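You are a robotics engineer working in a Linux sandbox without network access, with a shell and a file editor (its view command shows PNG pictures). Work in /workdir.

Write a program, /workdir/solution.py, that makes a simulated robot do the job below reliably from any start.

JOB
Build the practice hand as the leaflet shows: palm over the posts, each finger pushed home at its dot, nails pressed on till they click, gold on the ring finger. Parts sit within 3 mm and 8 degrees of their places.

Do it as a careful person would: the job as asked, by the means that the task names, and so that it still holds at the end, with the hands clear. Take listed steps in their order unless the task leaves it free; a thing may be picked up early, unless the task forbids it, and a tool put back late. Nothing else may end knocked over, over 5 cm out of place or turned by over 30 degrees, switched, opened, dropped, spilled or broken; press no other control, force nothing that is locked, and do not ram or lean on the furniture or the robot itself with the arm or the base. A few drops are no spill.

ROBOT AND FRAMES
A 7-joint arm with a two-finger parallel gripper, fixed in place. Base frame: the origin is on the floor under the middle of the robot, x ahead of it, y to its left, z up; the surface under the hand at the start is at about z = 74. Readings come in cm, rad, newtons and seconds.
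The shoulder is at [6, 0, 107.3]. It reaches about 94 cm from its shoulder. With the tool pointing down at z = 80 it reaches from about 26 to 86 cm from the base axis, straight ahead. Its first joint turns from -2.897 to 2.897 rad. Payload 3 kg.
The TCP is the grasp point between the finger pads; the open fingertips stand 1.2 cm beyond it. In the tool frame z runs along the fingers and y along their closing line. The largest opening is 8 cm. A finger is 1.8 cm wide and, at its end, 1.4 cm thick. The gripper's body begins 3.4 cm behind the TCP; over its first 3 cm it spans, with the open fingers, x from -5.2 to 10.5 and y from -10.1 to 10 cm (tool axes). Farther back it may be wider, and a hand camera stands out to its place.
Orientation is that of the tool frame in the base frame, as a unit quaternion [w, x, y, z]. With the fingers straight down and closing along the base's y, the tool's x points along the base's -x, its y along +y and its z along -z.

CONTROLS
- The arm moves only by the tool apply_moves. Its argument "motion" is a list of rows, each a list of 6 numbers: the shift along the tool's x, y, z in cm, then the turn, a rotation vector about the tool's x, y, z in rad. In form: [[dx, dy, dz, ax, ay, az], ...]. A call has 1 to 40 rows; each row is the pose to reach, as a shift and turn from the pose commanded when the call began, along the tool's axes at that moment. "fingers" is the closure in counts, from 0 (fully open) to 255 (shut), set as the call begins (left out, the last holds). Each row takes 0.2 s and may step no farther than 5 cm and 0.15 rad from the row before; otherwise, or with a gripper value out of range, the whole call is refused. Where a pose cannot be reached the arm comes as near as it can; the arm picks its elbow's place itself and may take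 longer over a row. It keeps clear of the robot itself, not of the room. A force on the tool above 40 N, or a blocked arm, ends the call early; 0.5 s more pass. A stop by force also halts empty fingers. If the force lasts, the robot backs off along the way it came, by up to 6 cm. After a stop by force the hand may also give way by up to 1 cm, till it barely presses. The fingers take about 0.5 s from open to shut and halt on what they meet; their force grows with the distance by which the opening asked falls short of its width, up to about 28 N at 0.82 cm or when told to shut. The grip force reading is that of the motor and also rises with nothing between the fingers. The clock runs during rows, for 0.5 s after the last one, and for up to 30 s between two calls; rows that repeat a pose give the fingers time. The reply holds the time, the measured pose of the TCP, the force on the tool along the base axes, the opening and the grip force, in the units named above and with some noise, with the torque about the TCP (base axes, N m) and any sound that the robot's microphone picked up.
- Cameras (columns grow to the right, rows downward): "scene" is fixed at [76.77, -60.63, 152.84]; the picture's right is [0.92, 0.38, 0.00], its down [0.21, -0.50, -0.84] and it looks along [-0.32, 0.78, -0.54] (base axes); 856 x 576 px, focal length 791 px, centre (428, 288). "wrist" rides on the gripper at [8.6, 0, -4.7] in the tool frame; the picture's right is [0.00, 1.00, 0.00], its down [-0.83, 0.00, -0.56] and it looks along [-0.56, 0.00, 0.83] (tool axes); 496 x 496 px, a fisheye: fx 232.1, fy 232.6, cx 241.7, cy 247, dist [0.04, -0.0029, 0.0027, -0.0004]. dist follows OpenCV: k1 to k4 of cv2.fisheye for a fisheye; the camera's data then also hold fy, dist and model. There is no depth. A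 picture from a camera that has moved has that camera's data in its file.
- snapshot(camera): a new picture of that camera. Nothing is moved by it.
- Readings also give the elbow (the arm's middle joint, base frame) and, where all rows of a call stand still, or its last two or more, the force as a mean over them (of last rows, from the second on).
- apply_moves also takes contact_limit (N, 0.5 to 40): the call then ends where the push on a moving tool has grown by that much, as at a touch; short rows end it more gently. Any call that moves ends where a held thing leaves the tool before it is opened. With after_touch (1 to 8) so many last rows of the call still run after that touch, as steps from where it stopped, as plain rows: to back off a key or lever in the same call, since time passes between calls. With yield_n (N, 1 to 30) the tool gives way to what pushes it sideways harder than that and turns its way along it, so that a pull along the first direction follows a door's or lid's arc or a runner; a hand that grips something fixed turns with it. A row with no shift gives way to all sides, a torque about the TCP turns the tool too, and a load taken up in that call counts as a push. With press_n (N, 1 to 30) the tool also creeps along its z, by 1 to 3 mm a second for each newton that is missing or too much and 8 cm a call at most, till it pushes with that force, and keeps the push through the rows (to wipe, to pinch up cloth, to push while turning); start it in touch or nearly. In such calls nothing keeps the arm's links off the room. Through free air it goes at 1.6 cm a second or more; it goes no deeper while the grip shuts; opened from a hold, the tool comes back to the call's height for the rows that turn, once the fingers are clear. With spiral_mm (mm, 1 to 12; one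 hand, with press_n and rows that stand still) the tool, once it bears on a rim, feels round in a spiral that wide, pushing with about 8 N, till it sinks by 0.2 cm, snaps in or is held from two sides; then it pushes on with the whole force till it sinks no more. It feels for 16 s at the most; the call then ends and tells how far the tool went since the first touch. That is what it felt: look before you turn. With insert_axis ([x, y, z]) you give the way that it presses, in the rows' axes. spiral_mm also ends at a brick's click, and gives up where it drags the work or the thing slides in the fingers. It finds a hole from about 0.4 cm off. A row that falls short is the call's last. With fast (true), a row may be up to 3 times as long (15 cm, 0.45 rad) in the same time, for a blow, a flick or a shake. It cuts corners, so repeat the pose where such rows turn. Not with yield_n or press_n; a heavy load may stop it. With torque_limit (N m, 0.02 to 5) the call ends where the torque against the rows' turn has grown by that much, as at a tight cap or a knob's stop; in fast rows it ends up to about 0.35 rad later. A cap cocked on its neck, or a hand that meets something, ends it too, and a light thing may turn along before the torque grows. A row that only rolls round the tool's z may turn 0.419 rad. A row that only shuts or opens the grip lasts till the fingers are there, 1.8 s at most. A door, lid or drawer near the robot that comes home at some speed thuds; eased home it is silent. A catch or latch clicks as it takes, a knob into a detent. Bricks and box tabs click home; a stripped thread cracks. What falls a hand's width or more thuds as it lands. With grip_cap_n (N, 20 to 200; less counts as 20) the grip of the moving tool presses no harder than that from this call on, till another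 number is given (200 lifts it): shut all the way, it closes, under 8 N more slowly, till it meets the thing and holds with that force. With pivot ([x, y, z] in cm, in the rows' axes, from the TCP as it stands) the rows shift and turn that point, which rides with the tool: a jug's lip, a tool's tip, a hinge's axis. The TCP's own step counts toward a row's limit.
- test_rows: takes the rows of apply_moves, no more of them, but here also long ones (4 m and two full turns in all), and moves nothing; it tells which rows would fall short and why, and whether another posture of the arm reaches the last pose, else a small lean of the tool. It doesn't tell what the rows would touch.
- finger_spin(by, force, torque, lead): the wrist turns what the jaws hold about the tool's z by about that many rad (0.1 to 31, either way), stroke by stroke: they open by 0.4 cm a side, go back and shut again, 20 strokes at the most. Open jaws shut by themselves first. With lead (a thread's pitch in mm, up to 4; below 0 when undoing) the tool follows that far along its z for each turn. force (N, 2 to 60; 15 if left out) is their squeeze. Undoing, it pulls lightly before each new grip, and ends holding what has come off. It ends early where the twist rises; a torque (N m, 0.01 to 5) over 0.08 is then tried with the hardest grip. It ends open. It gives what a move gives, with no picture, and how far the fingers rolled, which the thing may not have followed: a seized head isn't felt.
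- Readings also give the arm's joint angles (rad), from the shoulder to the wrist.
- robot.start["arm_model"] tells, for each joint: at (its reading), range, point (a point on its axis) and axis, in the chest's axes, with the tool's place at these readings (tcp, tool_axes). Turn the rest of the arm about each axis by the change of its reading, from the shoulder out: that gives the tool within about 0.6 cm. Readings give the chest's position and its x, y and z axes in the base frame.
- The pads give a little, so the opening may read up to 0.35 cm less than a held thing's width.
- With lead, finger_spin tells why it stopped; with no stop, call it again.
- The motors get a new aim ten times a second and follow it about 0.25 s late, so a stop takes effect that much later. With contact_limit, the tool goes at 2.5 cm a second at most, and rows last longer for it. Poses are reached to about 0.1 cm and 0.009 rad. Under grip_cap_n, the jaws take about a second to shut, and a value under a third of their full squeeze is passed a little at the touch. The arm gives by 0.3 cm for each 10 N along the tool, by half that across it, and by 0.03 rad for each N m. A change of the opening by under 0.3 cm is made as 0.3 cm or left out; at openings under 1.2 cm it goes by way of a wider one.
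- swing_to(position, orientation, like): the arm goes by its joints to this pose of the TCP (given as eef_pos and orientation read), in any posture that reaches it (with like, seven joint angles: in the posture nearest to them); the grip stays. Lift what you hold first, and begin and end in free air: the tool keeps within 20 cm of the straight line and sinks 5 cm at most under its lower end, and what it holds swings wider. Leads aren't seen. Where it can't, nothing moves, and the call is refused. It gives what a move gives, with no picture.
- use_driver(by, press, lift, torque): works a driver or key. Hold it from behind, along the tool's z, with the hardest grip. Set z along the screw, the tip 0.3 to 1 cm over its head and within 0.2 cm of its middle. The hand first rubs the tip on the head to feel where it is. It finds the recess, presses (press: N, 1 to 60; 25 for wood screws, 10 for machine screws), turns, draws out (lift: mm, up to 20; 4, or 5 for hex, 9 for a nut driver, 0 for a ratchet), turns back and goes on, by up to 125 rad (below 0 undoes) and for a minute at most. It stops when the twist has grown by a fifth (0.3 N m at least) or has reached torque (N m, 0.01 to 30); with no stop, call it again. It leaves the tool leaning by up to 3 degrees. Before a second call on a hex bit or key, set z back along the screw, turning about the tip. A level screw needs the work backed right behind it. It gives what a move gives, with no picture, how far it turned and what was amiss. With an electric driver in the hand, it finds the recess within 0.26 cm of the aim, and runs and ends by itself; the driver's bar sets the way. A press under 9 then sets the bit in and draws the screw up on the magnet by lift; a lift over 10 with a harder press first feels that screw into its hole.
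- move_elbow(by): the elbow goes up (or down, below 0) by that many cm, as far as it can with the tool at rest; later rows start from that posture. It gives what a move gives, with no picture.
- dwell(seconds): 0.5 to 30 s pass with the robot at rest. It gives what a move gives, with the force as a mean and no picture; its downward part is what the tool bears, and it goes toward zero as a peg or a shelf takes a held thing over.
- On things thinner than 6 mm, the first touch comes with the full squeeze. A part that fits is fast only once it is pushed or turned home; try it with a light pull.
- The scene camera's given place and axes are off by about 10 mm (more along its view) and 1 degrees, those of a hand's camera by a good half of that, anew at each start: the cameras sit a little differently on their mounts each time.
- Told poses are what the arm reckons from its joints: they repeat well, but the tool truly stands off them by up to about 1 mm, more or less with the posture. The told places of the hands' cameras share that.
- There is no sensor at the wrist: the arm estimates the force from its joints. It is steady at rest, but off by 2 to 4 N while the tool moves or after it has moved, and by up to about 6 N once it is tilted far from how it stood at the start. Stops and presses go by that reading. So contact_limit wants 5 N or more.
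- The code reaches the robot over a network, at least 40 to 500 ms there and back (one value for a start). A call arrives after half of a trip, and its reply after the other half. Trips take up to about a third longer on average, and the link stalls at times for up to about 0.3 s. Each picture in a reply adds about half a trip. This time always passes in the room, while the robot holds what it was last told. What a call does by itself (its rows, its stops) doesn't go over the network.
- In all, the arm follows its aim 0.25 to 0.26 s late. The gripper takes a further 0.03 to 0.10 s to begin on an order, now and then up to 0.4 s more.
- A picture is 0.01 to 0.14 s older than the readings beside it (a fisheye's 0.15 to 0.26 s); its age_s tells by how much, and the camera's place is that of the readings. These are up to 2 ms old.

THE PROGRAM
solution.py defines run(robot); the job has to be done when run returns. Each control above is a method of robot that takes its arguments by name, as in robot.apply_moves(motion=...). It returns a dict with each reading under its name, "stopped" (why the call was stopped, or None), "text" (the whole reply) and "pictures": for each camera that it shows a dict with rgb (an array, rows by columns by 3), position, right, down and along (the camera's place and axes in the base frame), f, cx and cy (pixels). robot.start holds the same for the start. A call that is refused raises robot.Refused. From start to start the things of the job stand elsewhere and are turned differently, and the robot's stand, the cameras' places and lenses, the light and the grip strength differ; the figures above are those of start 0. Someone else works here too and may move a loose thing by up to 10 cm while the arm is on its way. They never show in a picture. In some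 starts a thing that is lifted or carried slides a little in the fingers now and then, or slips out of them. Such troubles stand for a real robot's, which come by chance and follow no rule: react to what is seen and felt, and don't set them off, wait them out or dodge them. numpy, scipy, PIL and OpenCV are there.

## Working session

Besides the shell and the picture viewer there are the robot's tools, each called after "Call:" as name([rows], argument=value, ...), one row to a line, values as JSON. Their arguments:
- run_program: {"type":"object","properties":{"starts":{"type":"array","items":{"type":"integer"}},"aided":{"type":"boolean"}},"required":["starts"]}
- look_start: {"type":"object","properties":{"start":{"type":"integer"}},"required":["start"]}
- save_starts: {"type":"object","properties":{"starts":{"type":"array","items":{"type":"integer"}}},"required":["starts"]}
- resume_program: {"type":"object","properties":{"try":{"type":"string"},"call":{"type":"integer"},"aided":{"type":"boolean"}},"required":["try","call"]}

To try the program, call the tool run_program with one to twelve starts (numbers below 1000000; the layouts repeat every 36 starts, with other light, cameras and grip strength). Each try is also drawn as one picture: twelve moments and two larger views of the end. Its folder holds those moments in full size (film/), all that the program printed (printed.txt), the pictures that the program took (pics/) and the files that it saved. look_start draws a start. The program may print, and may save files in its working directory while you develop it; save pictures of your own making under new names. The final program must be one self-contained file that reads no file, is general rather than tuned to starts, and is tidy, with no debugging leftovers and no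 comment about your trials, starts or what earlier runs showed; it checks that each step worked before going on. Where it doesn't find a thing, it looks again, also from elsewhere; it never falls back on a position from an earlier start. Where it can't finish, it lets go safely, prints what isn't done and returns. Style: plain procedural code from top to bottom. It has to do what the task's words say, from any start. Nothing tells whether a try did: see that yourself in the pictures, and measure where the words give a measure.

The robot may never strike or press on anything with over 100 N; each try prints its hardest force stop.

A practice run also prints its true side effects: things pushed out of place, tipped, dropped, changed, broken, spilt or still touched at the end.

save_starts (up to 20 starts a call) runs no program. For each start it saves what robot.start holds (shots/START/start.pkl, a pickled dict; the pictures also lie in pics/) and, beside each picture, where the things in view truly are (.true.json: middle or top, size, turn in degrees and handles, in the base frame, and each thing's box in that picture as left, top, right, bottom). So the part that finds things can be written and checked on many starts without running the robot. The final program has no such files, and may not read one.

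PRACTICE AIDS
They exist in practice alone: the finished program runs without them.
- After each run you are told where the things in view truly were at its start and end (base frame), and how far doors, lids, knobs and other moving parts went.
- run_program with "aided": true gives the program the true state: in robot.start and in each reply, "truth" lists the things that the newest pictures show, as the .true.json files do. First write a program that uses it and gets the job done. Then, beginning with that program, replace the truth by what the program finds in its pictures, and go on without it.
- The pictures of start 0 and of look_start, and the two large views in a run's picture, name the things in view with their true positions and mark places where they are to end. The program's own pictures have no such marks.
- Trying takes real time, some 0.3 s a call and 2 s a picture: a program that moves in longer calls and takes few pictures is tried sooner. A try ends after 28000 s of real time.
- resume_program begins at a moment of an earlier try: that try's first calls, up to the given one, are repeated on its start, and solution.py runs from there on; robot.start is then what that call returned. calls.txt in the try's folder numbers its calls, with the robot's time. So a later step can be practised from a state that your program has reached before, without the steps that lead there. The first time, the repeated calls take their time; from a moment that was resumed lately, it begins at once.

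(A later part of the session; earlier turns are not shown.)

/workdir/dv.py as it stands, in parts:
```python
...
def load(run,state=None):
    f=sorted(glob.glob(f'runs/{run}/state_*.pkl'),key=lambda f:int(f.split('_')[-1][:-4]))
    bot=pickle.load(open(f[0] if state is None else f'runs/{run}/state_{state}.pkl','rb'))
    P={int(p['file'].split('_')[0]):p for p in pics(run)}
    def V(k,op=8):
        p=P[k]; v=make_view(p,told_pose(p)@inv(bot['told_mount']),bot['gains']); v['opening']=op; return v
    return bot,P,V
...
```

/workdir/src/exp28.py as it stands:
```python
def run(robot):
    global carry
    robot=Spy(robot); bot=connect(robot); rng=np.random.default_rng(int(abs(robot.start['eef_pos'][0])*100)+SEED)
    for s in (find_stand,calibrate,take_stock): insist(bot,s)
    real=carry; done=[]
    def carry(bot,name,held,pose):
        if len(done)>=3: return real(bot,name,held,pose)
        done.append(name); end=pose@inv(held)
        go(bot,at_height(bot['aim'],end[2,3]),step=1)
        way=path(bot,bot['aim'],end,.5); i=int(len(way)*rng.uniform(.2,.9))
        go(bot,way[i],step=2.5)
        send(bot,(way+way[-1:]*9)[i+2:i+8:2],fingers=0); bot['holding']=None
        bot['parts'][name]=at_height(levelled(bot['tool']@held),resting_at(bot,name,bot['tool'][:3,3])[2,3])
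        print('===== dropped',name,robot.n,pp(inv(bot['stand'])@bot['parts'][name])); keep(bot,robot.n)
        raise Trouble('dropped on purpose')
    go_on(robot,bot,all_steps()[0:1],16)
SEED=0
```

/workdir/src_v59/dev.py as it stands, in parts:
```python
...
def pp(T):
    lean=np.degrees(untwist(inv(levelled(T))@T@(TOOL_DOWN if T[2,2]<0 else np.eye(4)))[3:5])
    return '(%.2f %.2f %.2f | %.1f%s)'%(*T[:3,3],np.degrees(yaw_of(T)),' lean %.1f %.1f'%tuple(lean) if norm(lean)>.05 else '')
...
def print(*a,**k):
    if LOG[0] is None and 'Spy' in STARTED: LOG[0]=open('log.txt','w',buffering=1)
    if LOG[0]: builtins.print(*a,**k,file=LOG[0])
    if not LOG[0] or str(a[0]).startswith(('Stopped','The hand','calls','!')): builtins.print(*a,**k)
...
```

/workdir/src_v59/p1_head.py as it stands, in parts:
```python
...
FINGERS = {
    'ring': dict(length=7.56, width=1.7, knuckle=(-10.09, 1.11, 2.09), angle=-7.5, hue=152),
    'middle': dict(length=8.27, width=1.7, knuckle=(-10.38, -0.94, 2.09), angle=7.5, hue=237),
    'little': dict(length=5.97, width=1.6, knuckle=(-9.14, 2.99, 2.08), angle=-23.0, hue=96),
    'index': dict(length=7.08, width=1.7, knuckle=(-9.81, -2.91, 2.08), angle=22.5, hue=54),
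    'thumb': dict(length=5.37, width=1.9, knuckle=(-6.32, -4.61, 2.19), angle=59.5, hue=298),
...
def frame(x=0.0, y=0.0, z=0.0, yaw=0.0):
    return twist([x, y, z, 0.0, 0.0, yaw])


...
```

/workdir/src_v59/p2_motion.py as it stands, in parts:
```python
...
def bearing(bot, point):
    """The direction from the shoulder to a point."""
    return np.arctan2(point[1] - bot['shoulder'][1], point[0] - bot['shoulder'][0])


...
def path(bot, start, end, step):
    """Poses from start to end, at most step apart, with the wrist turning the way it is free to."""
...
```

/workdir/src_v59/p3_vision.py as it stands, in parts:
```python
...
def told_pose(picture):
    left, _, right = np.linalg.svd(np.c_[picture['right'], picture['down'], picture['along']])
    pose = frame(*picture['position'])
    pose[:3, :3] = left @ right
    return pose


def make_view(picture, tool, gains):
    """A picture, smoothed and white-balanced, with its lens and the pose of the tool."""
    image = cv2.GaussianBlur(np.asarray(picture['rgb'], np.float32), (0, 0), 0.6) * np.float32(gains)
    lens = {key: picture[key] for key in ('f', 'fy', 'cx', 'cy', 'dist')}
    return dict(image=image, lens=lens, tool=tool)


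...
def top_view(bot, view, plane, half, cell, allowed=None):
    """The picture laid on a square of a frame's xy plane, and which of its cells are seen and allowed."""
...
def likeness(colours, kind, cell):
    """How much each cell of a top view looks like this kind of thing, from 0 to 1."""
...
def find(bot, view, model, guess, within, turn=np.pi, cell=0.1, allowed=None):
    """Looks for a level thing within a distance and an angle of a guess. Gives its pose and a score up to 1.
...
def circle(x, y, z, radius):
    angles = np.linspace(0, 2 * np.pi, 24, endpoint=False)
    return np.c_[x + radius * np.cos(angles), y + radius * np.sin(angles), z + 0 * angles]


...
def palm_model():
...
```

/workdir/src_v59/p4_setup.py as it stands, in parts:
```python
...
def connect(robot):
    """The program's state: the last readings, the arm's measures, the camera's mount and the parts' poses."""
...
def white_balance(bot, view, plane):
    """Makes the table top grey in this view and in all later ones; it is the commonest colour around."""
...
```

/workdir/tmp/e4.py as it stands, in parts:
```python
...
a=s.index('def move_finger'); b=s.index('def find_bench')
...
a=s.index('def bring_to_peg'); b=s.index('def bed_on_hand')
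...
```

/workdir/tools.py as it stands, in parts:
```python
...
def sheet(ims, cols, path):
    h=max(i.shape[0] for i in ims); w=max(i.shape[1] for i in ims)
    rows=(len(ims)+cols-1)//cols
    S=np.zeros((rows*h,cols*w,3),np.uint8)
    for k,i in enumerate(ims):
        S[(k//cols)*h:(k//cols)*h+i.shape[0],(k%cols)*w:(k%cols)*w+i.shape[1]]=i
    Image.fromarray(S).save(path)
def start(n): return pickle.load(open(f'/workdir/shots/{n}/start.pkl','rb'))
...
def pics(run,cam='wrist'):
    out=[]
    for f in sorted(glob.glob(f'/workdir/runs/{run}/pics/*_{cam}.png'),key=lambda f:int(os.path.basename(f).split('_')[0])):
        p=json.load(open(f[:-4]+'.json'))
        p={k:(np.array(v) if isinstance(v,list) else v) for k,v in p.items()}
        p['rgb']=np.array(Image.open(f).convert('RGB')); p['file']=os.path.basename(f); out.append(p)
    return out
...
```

View /workdir/tmp/a.png

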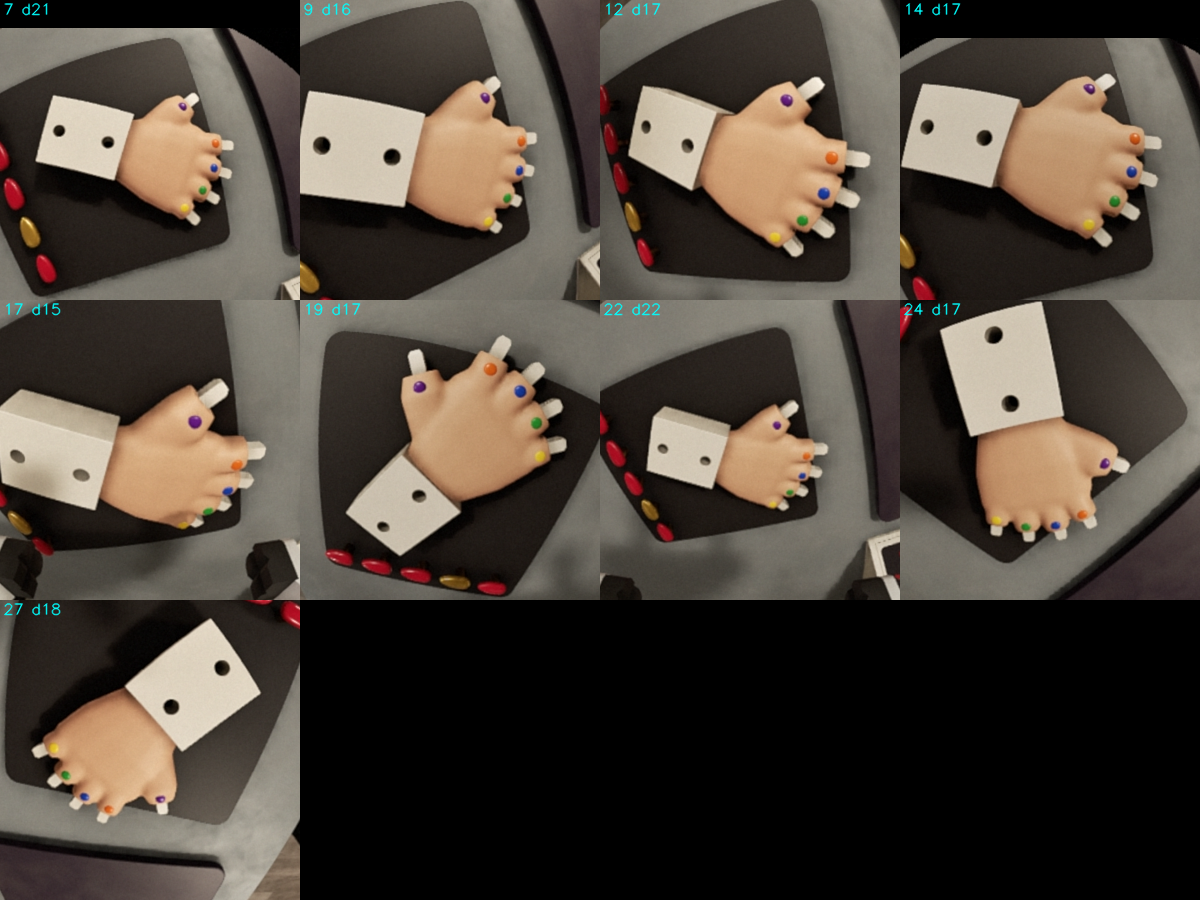

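```bash
cd /workdir && cat > tmp/c3.py <<'E'
import sys; sys.path.insert(0,'.')
from dv import *
P={int(p['file'].split('_')[0]):p for p in pics('060_start3')}
class R: start=pickle.load(open('shots/3/start.pkl','rb'))
bot=connect(R)
def V(k):
    v=make_view(P[k],told_pose(P[k])@inv(bot['told_mount']),bot['gains']); v['opening']=8; return v
print(sorted(P)[:6])
for k in sorted(P)[1:3]:
    v=V(k); d=bearing(bot,v['tool'][:3,3]); g=frame(*bot['shoulder'][:2],0,d)@frame(58,0,75.3); white_balance(bot,v,g); print(k,bot['gains'])
ims=[]
palm=frame(67.5,20.62,74.6,np.radians(-85.4))
for k in (7,9,14):
    v=V(k); pose,sc=find(bot,v,palm_model(),palm,3.5,.15); print(k,sc,pp(pose))
    c,s=top_view(bot,v,pose@frame(-5,0,2.1),10,.07)
    im=np.uint8(np.clip(c,0,255)).copy()
    for f in FINGERS.values(): cv2.circle(im,(int((f['knuckle'][0]+15)/.07),int((f['knuckle'][1]+10)/.07)),4,(0,255,255))
    ims+=[im]+[np.uint8(255*np.dstack([likeness(c,kk,.07)]*3)) for kk in('skin','white')]+[np.uint8(255*np.dstack([np.max([likeness(c,kk,.07) for kk in FINGERS],0)]*3))]
sheet(ims,4,'tmp/a.png')
print({k:P[9][k] for k in('f','fy','cx','cy','dist')})
E
python3 tmp/c3.py; grep -h -e calib -e mount runs/0*_start3/log.txt runs/0*_start3/printed.txt 2>/dev/null | head -9; ls -d runs/*_start3
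```

```text
[0, 2, 4, 7, 9, 12]
2 [0.91  0.99  1.123]
4 [0.914 0.989 1.119]
7 0.6254409551620483 (67.11 20.58 74.60 | -87.4)
9 0.5887855291366577 (67.33 20.45 74.60 | -89.1)
14 0.4859465956687927 (66.70 20.19 74.60 | -89.6)
{'f': 232.1, 'fy': 232.6, 'cx': 241.7, 'cy': 247.0, 'dist': array([ 0.04 , -0.003,  0.003, -0.   ])}
calib 0 0.59 0.33 (67.43 20.61 73.66 | -87.7 lean 0.8 7.3)
calib 0 0.39 0.54 (67.59 20.83 75.34 | -86.9 lean 6.1 7.2)
calib 0 0.49 0.39 (67.05 20.34 74.89 | -89.6 lean 1.7 9.9)
calib 0 0.38 0.3 (67.27 20.93 75.00 | -97.5 lean 15.4 0.8)
calib -60 0.44 0.48 (67.94 20.90 74.80 | -87.1 lean 3.7 -2.1)
calib 0 0.61 0.63 (67.52 19.95 76.43 | -89.1 lean 6.0 -5.3)
calib 60 0.56 0.35 (68.17 20.80 73.55 | -87.7 lean 1.8 10.8)
calib 120 0.57 0.5 (67.88 21.35 73.48 | -92.0 lean 1.1 12.1)
Trying again: the palm was not seen well enough to calibrate the camera
runs/060_start3
```

View /workdir/tmp/a.png

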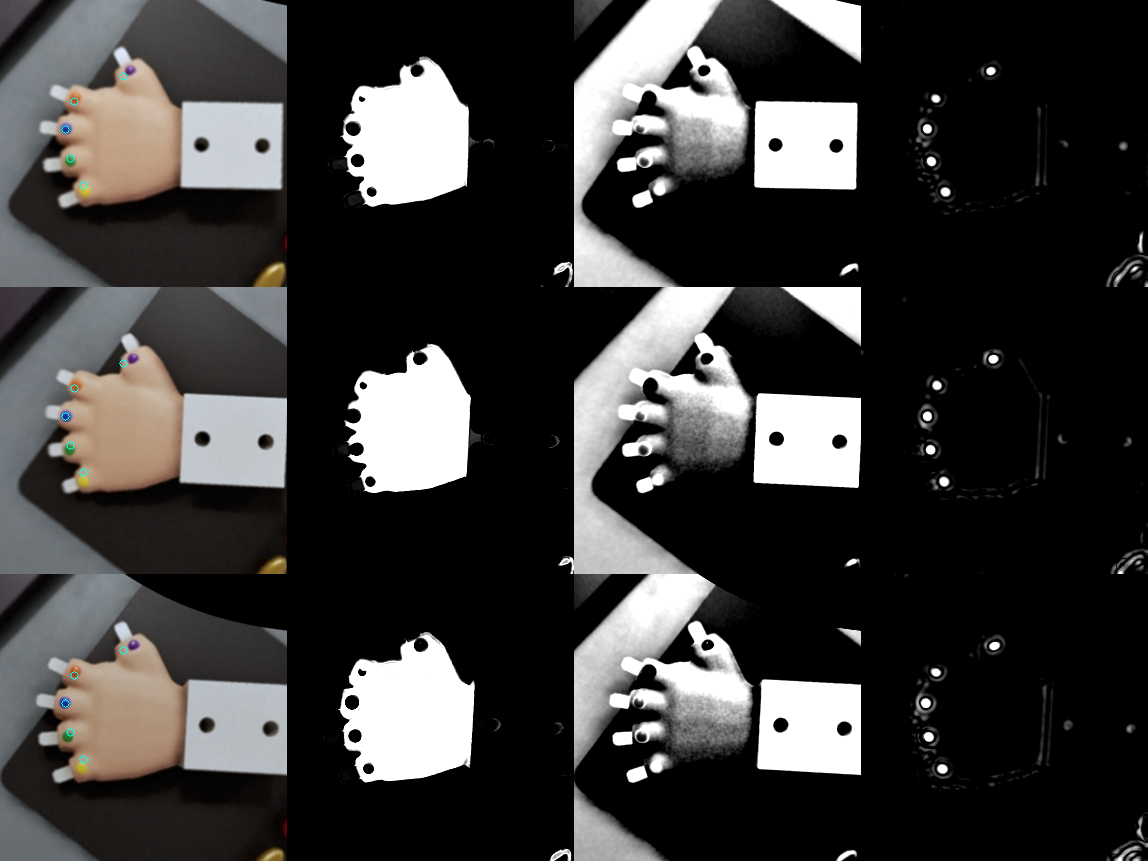

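```bash
cd /workdir && wc -l src/p*.py src/dev.py src/exp28.py && cat src/p1_head.py src/p2_motion.py
```

```text
  143 src/p1_head.py
  176 src/p2_motion.py
  389 src/p3_vision.py
  314 src/p4_setup.py
  218 src/p5_handling.py
  197 src/p6_recovery.py
  315 src/p7_steps.py
   75 src/dev.py
   17 src/exp28.py
 1844 total
"""Builds the practice hand: palm over the posts, fingers onto their pegs, nails into the fingertips.

Lengths are in cm, angles in rad, poses are 4 x 4 matrices. The frame of every part has z up and
x pointing from the fingertips towards the wrist. The tool's heading is the way its camera faces.
"""
from collections import Counter, namedtuple

import cv2
import numpy as np
from numpy.linalg import inv, norm
from scipy.ndimage import gaussian_filter1d
from scipy.spatial.transform import Rotation

# ---------------------------------------------------------------- the kit and the gripper

TABLE = 74.0
BOARD = 0.6                                  # thickness of the boards that the parts lie on
STAND_SIZE = (27.0, 25.0, 1.3)
POSTS_ON_STAND = (8.1, 1.18)                 # the point midway between the posts
POST_PITCH, POST_HEIGHT = 3.69, 3.2
CUFF = (6.1, 5.2, 2.7)                       # the palm's frame lies under the middle of its cuff
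PALM_HEIGHT = 2.3                            # without the cuff
HOLDER_HEIGHT = 1.4                          # of the tubes that the nails wait in
PIN_LENGTH = 0.5

# In the leaflet's order: length, width, the dot on the palm, the peg's direction, the dot's hue
# against skin (as an angle in the plane of log red/green and log green/blue).
FINGERS = {
    'ring': dict(length=7.56, width=1.7, knuckle=(-10.09, 1.11, 2.09), angle=-7.5, hue=152),
    'middle': dict(length=8.27, width=1.7, knuckle=(-10.38, -0.94, 2.09), angle=7.5, hue=237),
    'little': dict(length=5.97, width=1.6, knuckle=(-9.14, 2.99, 2.08), angle=-23.0, hue=96),
    'index': dict(length=7.08, width=1.7, knuckle=(-9.81, -2.91, 2.08), angle=22.5, hue=54),
    'thumb': dict(length=5.37, width=1.9, knuckle=(-6.32, -4.61, 2.19), angle=59.5, hue=298),
}
DOT_INSET, DOT_HEIGHT = 0.7, 1.6             # a finger's frame lies under its socket end
HOLE_INSET, HOLE_HEIGHT = 0.9, 1.2
KNUCKLE_INSET, PEG_LENGTH = 0.78, 1.5        # from a dot on the palm to its peg's root, and on

# Cross-sections of a nail, whose frame lies at the top of its pin: x, half width, height.
NAIL_SECTIONS = [(0.735, 0.287, 0.30), (0.656, 0.473, 0.37), (0.488, 0.631, 0.44), (0.191, 0.705, 0.53),
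                 (-0.204, 0.727, 0.57), (-0.6, 0.711, 0.56), (-0.996, 0.652, 0.53), (-1.391, 0.537, 0.46),
                 (-1.688, 0.383, 0.39), (-1.856, 0.234, 0.33), (-1.935, 0.114, 0.24)]
NAILS = {'red nail 1': 'thumb', 'red nail 2': 'index', 'red nail 3': 'middle', 'gold nail': 'ring', 'red nail 4': 'little'}

NAIL_PROUD = 0.2                             # how high a nail rests in its hole before it clicks
NAIL_DROOP = 0.245                           # the slope of a loose nail, which rests on its pin and its point
NAIL_ROLLS = (0, -0.29, 0.29, -0.41, 0.41)   # it may also rest on its pin and one edge

# The room kept free for the leaflet, in the stand's frame: its foot, its lean, its two ends.
LEAFLET_FOOT, LEAFLET_LEAN, LEAFLET_ENDS = 14.0, 0.5, (-21.0, 32.0)

FULL_OPENING = 8.0
EMPTY = 0.1                                  # shut jaws that read less than this hold nothing
NAIL_GRIPPED = (0.9, 1.38)                   # what they read with a nail across them
ROLLED_WIDTH = 1.165                         # ... and at most, if it is rolled
FINGERTIP = 1.2                              # how far the jaws reach beyond the TCP
JAW = (1.8, 1.4)                             # the width and the thickness of a jaw's end
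GRIPPER = np.array([(x, y, -3.4) for x in (-5.2, 5.2) for y in (-10.1, -5, 0, 5, 10.1)]
                   + [(10.5, -2.5, -3.4), (10.5, 2.5, -3.4), (0, -2.5, FINGERTIP), (0, 2.5, FINGERTIP)])
TOOL_DOWN = np.diag([-1.0, 1.0, -1.0, 1.0])
WRIST_RANGE = np.radians((-108, 198))        # of the tool's heading against its bearing
TRAVEL_HEIGHT = TABLE + 7.6                  # of the TCP; what it holds then clears the posts

# The tool in a part's frame, the jaws' opening, how unhandy the grip is, by how much the shutting
# jaws turn the part, and how far along the part they come down before they slide into place.
Grip = namedtuple('Grip', 'pose opening cost turn slide', defaults=(0.0, 0.0, 0.0))


class Trouble(Exception):
    """A step did not work out."""


class Lost(Trouble):
    """A part was searched for everywhere in vain."""


# ---------------------------------------------------------------- poses

def frame(x=0.0, y=0.0, z=0.0, yaw=0.0):
    return twist([x, y, z, 0.0, 0.0, yaw])


def twist(vector):
    """The pose for a shift followed by a rotation vector."""
    pose = np.eye(4)
    pose[:3, :3] = cv2.Rodrigues(np.array(vector[3:6], float))[0]
    pose[:3, 3] = vector[:3]
    return pose


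def untwist(pose):
    return np.r_[pose[:3, 3], Rotation.from_matrix(pose[:3, :3]).as_rotvec()]


def apply(pose, points):
    return np.asarray(points, float) @ pose[:3, :3].T + pose[:3, 3]


def raised(pose, height):
    return frame(z=height) @ pose


def at_height(pose, z):
    return raised(pose, z - pose[2, 3])


def wrap(angle):
    return (angle + np.pi) % (2 * np.pi) - np.pi


def yaw_of(pose):
    """The yaw of a part, or the heading of the tool."""
    return np.arctan2(-pose[0, 1], pose[1, 1])


def levelled(pose):
    return frame(*pose[:3, 3], yaw_of(pose))


def lying_level(pose, centre):
    """A part's pose made level about its centre, with its length pointing the same way."""
    return frame(*(pose @ centre)[:3, 3], np.arctan2(pose[1, 0], pose[0, 0])) @ inv(centre)


def tilt_of(pose):
    return np.arccos(np.clip(pose[2, 2], -1, 1))


def offset(pose, place):
    """How far a pose is from a place: along it, across it, above it, and the turn."""
    return np.r_[(inv(place) @ pose)[:3, 3], yaw_of(inv(place) @ pose)]


def tool_at(point, heading, pitch=0.0, roll=0.0):
    """The tool at a point, fingers down; pitch swings the fingertips forward."""
    return frame(*point, heading) @ twist([0, 0, 0, 0, -pitch, 0]) @ twist([0, 0, 0, roll, 0, 0]) @ TOOL_DOWN


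def tips_at(point, heading, pitch=0.0, roll=0.0):
    """The same, with the ends of the jaws at the point."""
    return tool_at(point, heading, pitch, roll) @ frame(z=-FINGERTIP)


# ---------------------------------------------------------------- moving

def take_readings(bot, reply):
    w, x, y, z = reply['orientation']
    bot['tool'] = twist(np.r_[reply['eef_pos'], Rotation.from_quat([x, y, z, w]).as_rotvec()])
    bot['reply'] = reply
    bot['clicks'] += any(word in str(reply.get('heard')) for word in ('snap', 'click'))
    return reply


def send(bot, poses, **options):
    """One call of the arm, which keeps track of the commanded pose that the next rows start from."""
    rows = [untwist(inv(bot['aim']) @ pose).tolist() for pose in poses]
    reply = take_readings(bot, bot['robot'].apply_moves(motion=rows, **options))
    off = untwist(inv(poses[-1]) @ bot['tool'])
    if not reply['stopped'] and norm(reply['force']) < 12 and (norm(off[:3]) > 1.0 or norm(off[3:]) > 0.05):
        reply['stopped'] = 'out of reach'
    bot['aim'] = bot['tool'] if reply['stopped'] else poses[-1]
    return reply


def bearing(bot, point):
    """The direction from the shoulder to a point."""
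    return np.arctan2(point[1] - bot['shoulder'][1], point[0] - bot['shoulder'][0])


def wrist_turn(bot, pose):
    """The tool's heading against its bearing, cut in the gap that the last joint cannot cross."""
    return wrap(yaw_of(pose) - bearing(bot, pose[:3, 3]) - np.pi / 4) + np.pi / 4


def spare_reach(bot, pose):
    """How much farther the arm could stretch with the tool at this pose."""
    axis = pose[:3, 2]
    offset = pose[:3, 3] - bot['hand_length'] * axis - bot['shoulder']
    along = offset @ axis
    return bot['arm_length'] - np.hypot(along, norm(offset - along * axis) - bot['wrist_offset'])


def room_to_leaflet(bot, pose):
    """The gap between the gripper and the room that is kept for the leaflet."""
    if 'stand' not in bot:
        return np.inf
    x, y, z = apply(inv(bot['stand']) @ pose, GRIPPER).T
    in_front = LEAFLET_FOOT + LEAFLET_LEAN * (z + STAND_SIZE[2]) - x
    return np.max([in_front, LEAFLET_ENDS[0] - y, y - LEAFLET_ENDS[1]], axis=0).min()


def body_height(pose):
    """How low the gripper comes, leaving out its jaws."""
    return apply(pose, GRIPPER[:-2])[:, 2].min()


def usable(bot, pose):
    return (spare_reach(bot, pose) > 0.7 and WRIST_RANGE[0] < wrist_turn(bot, pose) < WRIST_RANGE[1]
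            and norm(pose[:2, 3]) > 30 and room_to_leaflet(bot, pose) > 0.3 and body_height(pose) > TABLE + STAND_SIZE[2])


def path(bot, start, end, step):
    """Poses from start to end, at most step apart, with the wrist turning the way it is free to."""
    headings = [bearing(bot, pose[:3, 3]) + wrist_turn(bot, pose) for pose in (start, end)]
    turn = headings[1] - headings[0]
    if norm(end[:3, 3] - start[:3, 3]) < 5 and abs(wrap(turn)) < 0.3:
        turn = wrap(turn)
    lean = inv(levelled(start)) @ start
    more_lean = untwist(inv(lean) @ inv(levelled(end)) @ end)
    shift = end[:3, 3] - start[:3, 3]
    count = int(max(norm(shift) / step, (abs(turn) + norm(more_lean[3:])) / 0.13)) + 1
    return [frame(*(start[:3, 3] + part * shift), headings[0] + part * turn) @ lean @ twist(part * more_lean)
            for part in np.arange(1, count + 1) / count]


def move(bot, *stations, step=4.0, settle=0, **options):
    """Takes the tool through these poses, rests for some rows, and gives the last reply; a stop ends the way early."""
    poses = [bot['aim']]
    for station in stations:
        if len(poses) == 1 or not np.allclose(station, poses[-1], atol=1e-3):
            poses += path(bot, poses[-1], station, step) + [station]
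    poses = poses[1:] + poses[-1:] * settle
    while True:
        turns = [norm(untwist(inv(bot['aim']) @ pose)[3:]) for pose in poses[:39]]
        count = 1 + np.argmax(np.r_[turns, np.pi] > 2.7)
        reply, poses = send(bot, poses[:count], **options), poses[count:]
        if reply['stopped'] or not poses:
            return reply


def go(bot, *stations, step=4.0, **options):
    """A move through free air, which has to arrive."""
    reply = move(bot, *stations, step=step, **options)
    if reply['stopped']:
        raise Trouble('the arm did not get where it was sent (%s)' % reply['stopped'])
    bot['aim'] = frame(*0.25 * (bot['tool'][:3, 3] - bot['aim'][:3, 3])) @ bot['aim']


def drawn_in(bot, pose, distance):
    """A pose that is shifted towards the robot, though not too close to it."""
    inward = bot['shoulder'][:2] - pose[:2, 3]
    return frame(*inward / norm(inward) * np.clip(norm(inward) - 34, 0, distance)) @ pose


def travel(bot, pose, step=4.0, height=TRAVEL_HEIGHT, **options):
    """Up, across and down to a pose; nearer to the robot where the leaflet or the arm's reach calls for it."""
    here = bot['aim']
    if norm(pose[:2, 3] - here[:2, 3]) < 1 and abs(wrap(yaw_of(pose) - yaw_of(here))) < 0.1:
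        return go(bot, pose, step=min(step, 1.5), settle=3, **options)
    first, last = (at_height(end, max(end[2, 3], height)) for end in (here, pose))
    for distance in range(0, 19, 3):
        detour = [drawn_in(bot, end, distance) for end in (first, last)]
        if all(room_to_leaflet(bot, passed) > 0.3 and spare_reach(bot, passed) > 0.7 for passed in path(bot, *detour, 2.0)):
            break
    stations = [first, *detour, last, pose]
    before = [station for station in [here] + stations if not np.allclose(station, pose, atol=1e-3)][-1]
    braking = path(bot, before, pose, 0.8)[-2:]
    return go(bot, *[station for station in stations if not np.allclose(station, pose, atol=1e-3)], *braking,
              step=step, settle=3, **options)


def sink_true(bot, pose):
    """Goes straight down to a pose in short calls, steering out the millimetre by which the arm misses its aim."""
    for passed in path(bot, bot['aim'], pose, 0.11):
        bot['aim'] = frame(*0.7 * (bot['tool'][:2, 3] - pose[:2, 3])) @ bot['aim']
        move(bot, passed)
        print('      sink', (bot['tool'][:3, 3] - pose[:3, 3]).round(2))  #D


def feel(bot, pose, force, step=0.08):
    """Creeps straight down to a pose, call by call, until there is that much force or a click.

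    The loaded arm tends to slide sideways, which is steered against.
    """
    clicks, idle = bot['clicks'], np.array(bot['reply']['force'])
    steering = np.zeros(2)
    for passed in path(bot, bot['aim'], pose, 1.4 * step):
        reply = move(bot, frame(*steering) @ passed, step=step)
        push = reply['force'] - idle
        print('      feel', (bot['tool'][:3, 3] - pose[:3, 3]).round(2), push.round(1), steering.round(2))  #D
        if reply['stopped'] or bot['clicks'] > clicks or push[2] > force:
            return
        if push[2] > 4:
            steering -= 0.7 * (bot['tool'][:2, 3] - pose[:2, 3] - 0.015 * push[:2])


def nudge(bot, pose, force, step):
    """A slow move that ends at a touch. Gives how far the tool stays short of the pose."""
    way = pose[:3, 3] - bot['aim'][:3, 3]
    way /= norm(way) + 1e-9
    for _ in range(3):
        start = bot['tool'][:3, 3]
        reply = move(bot, pose, step=step, contact_limit=force)
        gone, left = (bot['tool'][:3, 3] - start) @ way, (pose[:3, 3] - bot['tool'][:3, 3]) @ way
        if 'was asked' not in str(reply['stopped']) or gone < 0.1 or left < 0.25:
            break
    return left


def lift_elbow(bot):
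    """Brings the elbow back up if it has sagged to one side."""
    wrist = bot['tool'][:3, 3] - bot['hand_length'] * bot['tool'][:3, 2]
    ahead = frame(*bot['shoulder'], bearing(bot, wrist))
    print('   elbow', apply(inv(ahead), bot['reply']['elbow']).round(0), np.round(bot['reply']['joint angles'], 1))  #D
    if abs(apply(inv(ahead), bot['reply']['elbow'])[1]) > 12:
        take_readings(bot, bot['robot'].move_elbow(by=30))
        bot['aim'] = bot['tool']
        print('   lifted', apply(inv(ahead), bot['reply']['elbow']).round(0), np.round(bot['reply']['joint angles'], 1), bot['reply']['stopped'])  #D


def counts(opening):
    return float(255 * (1 - np.clip(opening / FULL_OPENING, 0, 1)))


def set_jaws(bot, opening):
    """Drives the jaws to an opening and gives the width that they reach."""
    return send(bot, [bot['aim']] * 2, fingers=counts(opening))['width']
```

```bash
cd /workdir && cat src/p3_vision.py
```

```text
# ---------------------------------------------------------------- cameras

def told_pose(picture):
    left, _, right = np.linalg.svd(np.c_[picture['right'], picture['down'], picture['along']])
    pose = frame(*picture['position'])
    pose[:3, :3] = left @ right
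    return pose


def make_view(picture, tool, gains):
    """A picture, smoothed and white-balanced, with its lens and the pose of the tool."""
    image = cv2.GaussianBlur(np.asarray(picture['rgb'], np.float32), (0, 0), 0.6) * np.float32(gains)
    lens = {key: picture[key] for key in ('f', 'fy', 'cx', 'cy', 'dist')}
    return dict(image=image, lens=lens, tool=tool)


def look(bot):
    picture = bot['robot'].snapshot(camera='wrist')['pictures']['wrist']
    view = make_view(picture, told_pose(picture) @ inv(bot['told_mount']), bot['gains'])
    view['opening'] = bot['reply']['width']
    return view


def camera_of(bot, view):
    return view['tool'] @ bot['mount']


def project(lens, points):
    """Pixels of points that are given in the camera's frame."""
    x, y, z = points[..., 0], points[..., 1], points[..., 2]
    radius = np.hypot(x, y) + 1e-9
    angle = np.arctan2(radius, z)
    scale = angle * np.polyval(np.r_[lens['dist'][::-1], 1.0], np.minimum(angle, 1.5) ** 2) / radius
    return np.stack([lens['cx'] + lens['f'] * scale * x, lens['cy'] + lens['fy'] * scale * y], -1)


def in_sight(bot, view, points):
    """Which points (in the camera's frame) are in the picture and not behind the gripper."""
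    pixels = project(view['lens'], points)
    rows, columns = view['image'].shape[:2]
    seen = (pixels[..., 0] > 3) & (pixels[..., 0] < columns - 4) & (pixels[..., 1] > 3) & (pixels[..., 1] < rows - 4)
    seen &= points[..., 2] > np.cos(1.04) * norm(points, axis=-1)
    eye = bot['mount'][:3, 3]
    ray = points @ bot['mount'][:3, :3].T
    forward = np.maximum(-ray[..., 0], 1e-6)
    beyond = forward > eye[0] - 1.0
    height = eye[2] + ray[..., 2] * (eye[0] - 1.0) / forward
    side = np.abs(eye[1] + ray[..., 1] * np.minimum((eye[0] + 1.0) / forward, 1.0))
    jaw = beyond & (height < FINGERTIP + 0.3) & (side > view['opening'] / 2 - 0.15)
    body = beyond & (ray[..., 2] < 0.3 * forward)
    return seen & ~jaw & ~body


def sample(image, pixels, method=cv2.INTER_LINEAR):
    return cv2.remap(image, pixels.astype(np.float32), None, method)


def top_view(bot, view, plane, half, cell, allowed=None):
    """The picture laid on a square of a frame's xy plane, and which of its cells are seen and allowed."""
    steps = cell * np.arange(-round(half / cell), round(half / cell) + 1)
    x, y = np.meshgrid(steps, steps)
    cells = apply(plane, np.stack([x, y, 0 * x], -1))
    points = apply(inv(camera_of(bot, view)), cells)
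    seen = in_sight(bot, view, points)
    if allowed:
        seen[seen] = allowed(cells[seen])
    return sample(view['image'], project(view['lens'], points)), seen


# ---------------------------------------------------------------- colours

def chroma(colours):
    """Log red/green and log green/blue, which shade leaves alone."""
    logs = np.log(np.maximum(colours, 0) + 12)
    return logs[..., 0] - logs[..., 1], logs[..., 1] - logs[..., 2]


def ramp(values, low, high):
    return np.clip((values - low) / (high - low), 0, 1)


def contrast(colours, kind):
    """A measure that is higher inside a patch of this kind than around it."""
    if kind in FINGERS:
        hue = np.radians(FINGERS[kind]['hue'])
        red, yellow = chroma(colours)
        return float(np.cos(hue)) * red + float(np.sin(hue)) * yellow
    if kind == 'brass':
        red, yellow = chroma(colours)
        return 0.3 * red + yellow
    weights = {'hole': (-0.4, -0.4, -0.2), 'white': (0.2, 0.3, 0.5), 'red': (1.0, -1.2, 0.0),
               'gold': (0.3, 0.9, -1.5), 'skin': (1.0, 0.2, -1.0)}[kind]
    return colours @ np.float32(weights) / 100


def spot(values, radius):
    """The mean over a disc less the mean over a ring around it; the radius is in cells."""
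    size = int(np.ceil(1.7 * radius))
    distance = np.hypot(*np.mgrid[-size:size + 1, -size:size + 1]) / radius
    disc, ring = distance < 0.9, (distance > 1.1) & (distance <= 1.7)
    return cv2.filter2D(values, -1, np.float32(disc / disc.sum() - ring / ring.sum()))


def closed(values, radius):
    """Fills the dips that a disc of this radius, in cells, does not fit into."""
    return cv2.morphologyEx(values, cv2.MORPH_CLOSE, cv2.getStructuringElement(cv2.MORPH_ELLIPSE, (2 * round(radius) + 1,) * 2))


def likeness(colours, kind, cell):
    """How much each cell of a top view looks like this kind of thing, from 0 to 1."""
    red, yellow = chroma(colours)
    light = colours.mean(-1)
    if kind in FINGERS:
        red, yellow = spot(red, 0.32 / cell), spot(yellow, 0.32 / cell)
        off = wrap(np.arctan2(yellow, red) - np.radians(FINGERS[kind]['hue']))
        return ramp(np.hypot(red, yellow), 0.06, 0.3) * ramp(np.abs(off), 0.55, 0.3)
    if kind == 'hole':
        filled = closed(colours, 0.4 / cell)
        depth = np.log((filled.mean(-1) + 12) / (light + 12))
        return cv2.dilate(ramp(depth, 0.2, 0.5) * likeness(filled, 'skin', cell), np.ones((3, 3)))
    if kind == 'skin':
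        warmth = np.minimum(red, yellow) / (1 - 0.45 * ramp(light, 120, 200))
        skin = ramp(warmth, 0.05, 0.12) * ramp(np.maximum(red, yellow), 0.7, 0.55) * ramp(light, 30, 55)
        glare = closed(skin, 0.7 / cell) * ramp(light, 160, 200)
        return np.maximum(skin, glare)
    if kind == 'white':
        return ramp(light, 60, 130) * ramp(red, 0.2, 0.12)
    if kind == 'stand':
        return ramp(red - yellow, 0.06, 0.2) * ramp(light, 130, 90) * ramp(red, 0.55, 0.4)
    if kind == 'brass':
        return ramp(yellow, 0.05, 0.45) * ramp(red, 0.0, 0.15)
    if kind == 'red':
        return ramp(red, 0.55, 0.9) * ramp(yellow, 0.35, 0.15)
    return ramp(yellow - red, 0.15, 0.35) * ramp(yellow, 0.25, 0.5) * ramp(red, 0.5, 0.35) * ramp(red, -0.02, 0.06) * ramp(light, 35, 55)


# ---------------------------------------------------------------- finding things roughly

def spread(kind, weight, points):
    """Probes for one kind of colour; a negative weight asks for its absence."""
    return [(kind, x, y, weight / len(points)) for x, y in points]


def lattice(xs, ys):
    return [(x, y) for x in xs for y in ys]


def find(bot, view, model, guess, within, turn=np.pi, cell=0.1, allowed=None):
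    """Looks for a level thing within a distance and an angle of a guess. Gives its pose and a score up to 1.

    The model's groups of probes must all agree. Only cells that suit its very first probe are tried.
    """
    first, x0, y0, _ = model['probes'][0][0]
    anchor = frame(x0, y0, model['centre'][2])
    plane = levelled(guess) @ anchor
    extent = max(np.hypot(x - x0, y - y0) for group in model['probes'] for _, x, y, _ in group)
    margin, size = int(extent / cell) + 2, int(round(within / cell))
    colours, seen = top_view(bot, view, plane, (size + margin) * cell, cell, allowed)
    maps = {kind: cv2.GaussianBlur(np.float32(likeness(colours, kind, cell) * seen), (0, 0), 1.0)
            for kind in {probe[0] for group in model['probes'] for probe in group}}
    rows, columns = np.nonzero(maps[first][margin:-margin, margin:-margin] > 0.15)
    rows, columns = rows[:, None], columns[:, None]
    yaws = np.linspace(-turn, turn, 2 * int(turn * extent / (2.5 * cell)) + 3)
    cos, sin = np.cos(yaws), np.sin(yaws)
    scores = np.ones((len(rows), len(yaws)), np.float32)
    for group in model['probes']:
        total = sum(np.float32(weight) * maps[kind][rows + margin + np.rint(((x - x0) * sin + (y - y0) * cos) / cell).astype(int),
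                                                    columns + margin + np.rint(((x - x0) * cos - (y - y0) * sin) / cell).astype(int)]
                    for kind, x, y, weight in group)
        scores *= np.maximum(total, 0) / sum(max(probe[3], 0) for probe in group)
    xs, ys, yaws = np.broadcast_arrays((columns - size) * cell, (rows - size) * cell, yaws)
    good = scores > 0.1
    if not good.any():
        return guess, 0.0
    xs, ys, yaws, scores = xs[good], ys[good], yaws[good], scores[good]
    best = np.argmax(scores)
    turns = wrap(yaws - yaws[best])
    weights = ramp(scores / scores[best], 0.9, 1) * (np.hypot(xs - xs[best], ys - ys[best]) < 6 * cell) * (np.abs(turns) < 0.4)
    x, y, more = (np.average(values, weights=weights) for values in (xs, ys, turns))
    return plane @ frame(x, y, 0, yaws[best] + more) @ inv(anchor), float(scores[best])


# ---------------------------------------------------------------- measuring things by their outlines

def outline(points, spacing):
    """Evenly spaced points on the outline of a convex cloud, seen from the origin, and steps along it."""
    ahead = points.mean(0) / norm(points.mean(0))
    across = np.cross([0.0, 1.0, 0.0], ahead)
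    flat = np.c_[points @ across, points @ np.cross(ahead, across)] / (norm(across) * points @ ahead)[:, None]
    first = cv2.convexHull(np.float32(100 * flat), returnPoints=False)[:, 0]
    second = np.roll(first, -1)
    lengths = np.r_[0, np.cumsum(norm(flat[second] - flat[first], axis=1))]
    count = max(12, int(lengths[-1] / spacing))
    places = (np.arange(count) + 0.5) * lengths[-1] / count
    side = np.searchsorted(lengths, places) - 1
    steps = points[second[side]] - points[first[side]]
    return points[first[side]] + steps * ((places - lengths[side]) / np.diff(lengths)[side])[:, None], steps


def trace(bot, view, pose, patch, reach):
    """Searches the picture across the outline of a patch for its edge, up to reach pixels either way."""
    to_camera = inv(camera_of(bot, view)) @ pose
    cloud = apply(to_camera, patch['points'])
    if cloud[:, 2].min() < 1.0:
        return None
    points, steps = outline(cloud, 1.6 / view['lens']['f'])
    pixels = project(view['lens'], points)
    tangents = project(view['lens'], points + 0.01 * steps) - pixels
    normals = np.c_[tangents[:, 1], -tangents[:, 0]] / (norm(tangents, axis=1, keepdims=True) + 1e-12)
    normals *= np.sign(np.sum(normals * (pixels - pixels.mean(0))))
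    own = apply(inv(to_camera), points)
    usable = in_sight(bot, view, points)
    if patch.get('whole') and usable.mean() < 0.9:
        return None
    if 'keep' in patch:
        usable &= patch['keep'](own, inv(to_camera)[:3, 3])
    if usable.sum() < 6:
        return None
    own, pixels, normals = own[usable], pixels[usable], normals[usable]
    offsets = np.arange(-reach - 1.5, reach + 1.6, 0.25)
    colours = sample(view['image'], pixels[:, None] + normals[:, None] * offsets[:, None], cv2.INTER_CUBIC)
    fall = -4 * gaussian_filter1d(contrast(colours, patch['kind']), 2.5, axis=1, order=1, mode='nearest')
    peak = np.argmax(fall[:, 5:-5], axis=1) + 5
    before, top, after = (fall[np.arange(len(peak)), peak + shift] for shift in (-1, 0, 1))
    offset = offsets[peak] + 0.25 * np.clip(0.5 * (before - after) / np.minimum(before - 2 * top + after, -1e-9), -1, 1)
    sharp = (top >= before) & (top >= after) & (top > max(0.3 * np.percentile(top, 75), 0.015))
    return dict(view=view, patch=patch, points=own[sharp], normals=normals[sharp], sought=len(own),
                edges=(pixels + normals * offset[:, None])[sharp])


def misfit(edge, to_camera):
    """How far the model's outline lies outside the traced edge, in pixels."""
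    gaps = np.sum((project(edge['view']['lens'], apply(to_camera, edge['points'])) - edge['edges']) * edge['normals'], 1)
    return gaps - gaps.mean() if edge['patch'].get('whole') and len(gaps) else gaps


def solve(residuals, play, softness):
    """Robust Gauss-Newton from zero; play holds each parameter's likely size, 0 for a fixed one."""
    play = np.asarray(play, float)
    free = np.flatnonzero(play)
    values = np.zeros(len(play))
    for _ in range(5):
        errors = residuals(values)
        slopes = np.stack([(residuals(values + 1e-4 * np.eye(len(play))[k]) - errors) / 1e-4 for k in free], 1)
        weighted = slopes.T / (1 + (errors / softness) ** 2)
        stiffness = 1 / play[free] ** 2
        values[free] -= np.linalg.solve(weighted @ slopes + np.diag(stiffness), weighted @ errors + stiffness * values[free])
    return values


def measure(bot, views, model, pose, play, reaches=(4, 2.5, 1.5)):
    """Fits a model's outlines to the views. Gives the pose, the share of outline found, and the edges."""
    centre = frame(*model['centre'])
    for reach in reaches:
        edges = [trace(bot, view, pose, patch, reach) for view in views for patch in model['patches']]
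        edges = [edge for edge in edges if edge]
        if sum(len(edge['points']) for edge in edges) < 12:
            return pose, 0.0, []
        cameras = [inv(camera_of(bot, edge['view'])) for edge in edges]

        def residuals(values):
            moved = pose @ centre @ twist(values) @ inv(centre)
            return np.concatenate([misfit(edge, camera @ moved) for edge, camera in zip(edges, cameras)])

        pose = pose @ centre @ twist(solve(residuals, play, max(0.5, reach / 3))) @ inv(centre)
    found = sum(np.sum(np.abs(misfit(edge, camera @ pose)) < 1.0) for edge, camera in zip(edges, cameras))
    return pose, found / sum(edge['sought'] for edge in edges), edges


LYING = (1, 1, 0, 0, 0, 0.2)                 # the play of a thing on a known surface
LEVEL = (1, 1, 0.5, 0, 0, 0.2)               # ... of a level thing at any height
LOOSE = (1, 1, 0.5, 0.2, 0.2, 0.2)
SLIDING = (1, 0, 0.5, 0, 0.2, 0)             # ... of a thing between the pads


# ---------------------------------------------------------------- what the things look like

def circle(x, y, z, radius):
    angles = np.linspace(0, 2 * np.pi, 24, endpoint=False)
    return np.c_[x + radius * np.cos(angles), y + radius * np.sin(angles), z + 0 * angles]


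def dot_patch(name, x, y, z):
    dome = [circle(x, y, z + 0.1 * np.sin(angle), 0.32 * np.cos(angle)) for angle in (0, 0.5, 0.9, 1.3)]
    return dict(kind=name, points=np.concatenate(dome), whole=True)


def cuff_edges(points, eye):
    """The edges of the cuff's top that stand against the background, short of its corners."""
    half = np.array(CUFF[:2]) / 2
    near_edge = np.abs(points[:, :2]) > half - 0.25
    side_hidden = np.sign(points[:, :2]) * eye[:2] < half
    return np.any(near_edge & side_hidden & (np.abs(points[:, :2]) > half - 1e-3), axis=1) & ~np.all(near_edge, axis=1)


def palm_model():
    dots = [dot_patch(name, *finger['knuckle']) for name, finger in FINGERS.items()]
    top = np.array([(x * CUFF[0] / 2, y * CUFF[1] / 2, CUFF[2]) for x, y in lattice((-1, 1), (-1, 1))])
    probes = [spread('skin', 1, [(-6.6, 0), (-5.6, -3.6)] + lattice((-8.2, -5), (-2, 0, 2)))
              + spread('white', 1, lattice((-2, 0, 2), (-1.6, 1.6)))
              + spread('skin', -1, lattice((-2, 0, 2), (-1.6, 1.6)) + [(-12.3, 0), (-8.8, -5.4), (-6, 5), (-3, -5.5)]),
              [('skin', -6.6, 0, 1.0)] + [(name, *finger['knuckle'][:2], 1.0) for name, finger in FINGERS.items()]]
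    return dict(centre=(-5, 0, 2.1), probes=probes, patches=dots + [dict(kind='white', points=top, keep=cuff_edges)])


def held_palm_model():
    """The palm as it hangs in the jaws, where the holes in its cuff show dark."""
    holes = [dict(kind='hole', points=circle(x, 0, CUFF[2], 0.44), whole=True) for x in (-POST_PITCH / 2, POST_PITCH / 2)]
    return dict(centre=(-1.2, 0, 1.8), patches=palm_model()['patches'] + holes)


def finger_model(name):
    length = FINGERS[name]['length']
    along = np.linspace(-1.7, 1.7 - length, 4)
    probes = [[(name, -DOT_INSET, 0, 1.0)], [('hole', HOLE_INSET - length, 0, 1.0), ('skin', -length / 2, 0, 0.4)],
              spread('skin', 1, lattice(along, (-0.25, 0.25)) + [(0.4 - length, 0)])
              + spread('skin', -0.5, lattice(along, (-1.7, 1.7)) + [(-length - 1.2, 0)])]
    hole = dict(kind='hole', points=circle(HOLE_INSET - length, 0, HOLE_HEIGHT, 0.19), whole=True)
    return dict(centre=(-length / 2, 0, 1.4), probes=probes, patches=[dot_patch(name, -DOT_INSET, 0, DOT_HEIGHT), hole])


def rolled_finger_model(name):
    """A finger on its side or its back, of which only the shape shows."""
    length = FINGERS[name]['length']
    along = np.linspace(-0.7, 0.7 - length, 6)
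    probes = (spread('skin', 1, [(-length / 2, 0)] + lattice(along, (-0.35, 0.35)))
              + spread('skin', -0.7, lattice(along, (-1.4, 1.4))) + spread('skin', -0.3, [(0.7, 0), (-0.7 - length, 0)]))
    return dict(centre=(-length / 2, 0, 0.8), probes=[probes])


def nail_model(colour):
    arch = np.linspace(0, np.pi, 11)
    shell = [np.c_[x + 0 * arch, half * np.cos(arch), 0.02 + (top - 0.02) * np.sin(arch)] for x, half, top in NAIL_SECTIONS]
    rim = [[(x, 0.9 * half, -0.06), (x, -0.9 * half, -0.06)] for x, half, _ in NAIL_SECTIONS]
    inside = [(x, side * (half - 0.15)) for x, half, _ in NAIL_SECTIONS[2:9] for side in (-1, 1)] + [(0.55, 0), (-1.75, 0)]
    outside = [(x, side * (half + 0.25)) for x, half, _ in NAIL_SECTIONS[1:10] for side in (-1, 1)] + [(1.05, 0), (-2.25, 0)]
    return dict(centre=(-0.6, 0, 0.2), probes=[spread(colour, 1, [(-0.6, 0)] + inside) + spread(colour, -1, outside)],
                patches=[dict(kind=colour, points=np.concatenate(shell + rim))])


def rolled_nail_model(colour):
    """A nail on its edge, of which only a sliver shows."""
    around = lattice((-1.3, -0.6, 0.1), (-0.9, 0.9)) + [(-2.2, 0), (1.0, 0)]
    probes = [spread(colour, 1, lattice(xs, [0])) for xs in ((-0.6, -0.85, -0.35), (-1.2, -1.45), (0.0, 0.25))]
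    return dict(centre=(-0.6, 0, 0.2), probes=[probes[0] + spread(colour, -1, around)] + probes[1:])


def posts_model():
    """The two posts, in the frame that the palm will have on them."""
    places = (-POST_PITCH / 2, POST_PITCH / 2)
    patches = [dict(kind='brass', points=np.concatenate([circle(x, 0, 0.15, 0.36), circle(x, 0, POST_HEIGHT - 0.45, 0.36),
                                                         circle(x, 0, POST_HEIGHT - 0.1, 0.25)])) for x in places]
    probes = [spread('brass', 1, [(x + shift, 0) for shift in (0, -0.5, 0.5)]) + spread('brass', -0.5, [(x, -1.0), (x, 1.0)])
              for x in places]
    return dict(centre=(0, 0, POST_HEIGHT / 2), probes=probes, patches=patches)


def stand_model():
    x, y = STAND_SIZE[0] / 2, STAND_SIZE[1] / 2
    spots = np.linspace(-0.8, 0.8, 5)

    def rim(out):
        return lattice((-x - out, x + out), y * spots) + lattice(x * spots, (-y - out, y + out))

    probes = [spread('stand', 0.5, [(-6.0, -9.0)] + rim(-5)) + spread('stand', 1, rim(-0.8)) + spread('stand', -1, rim(1.2))]
    return dict(centre=(0, 0, 0), probes=probes)


def model_of(name):
    if name == 'palm':
        return palm_model()
    return finger_model(name) if name in FINGERS else nail_model(name.split()[0])


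def rolled_model_of(name):
    return rolled_finger_model(name) if name in FINGERS else rolled_nail_model(name.split()[0])


def seat_of(name):
    """Where a finger belongs, in the palm's frame."""
    finger = FINGERS[name]
    return frame(*finger['knuckle'][:2], 0, np.radians(finger['angle'])) @ frame(-KNUCKLE_INSET)


def bed_of(name):
    """Where a nail belongs, in its finger's frame."""
    return frame(HOLE_INSET - FINGERS[name]['length'], 0, HOLE_HEIGHT)
```

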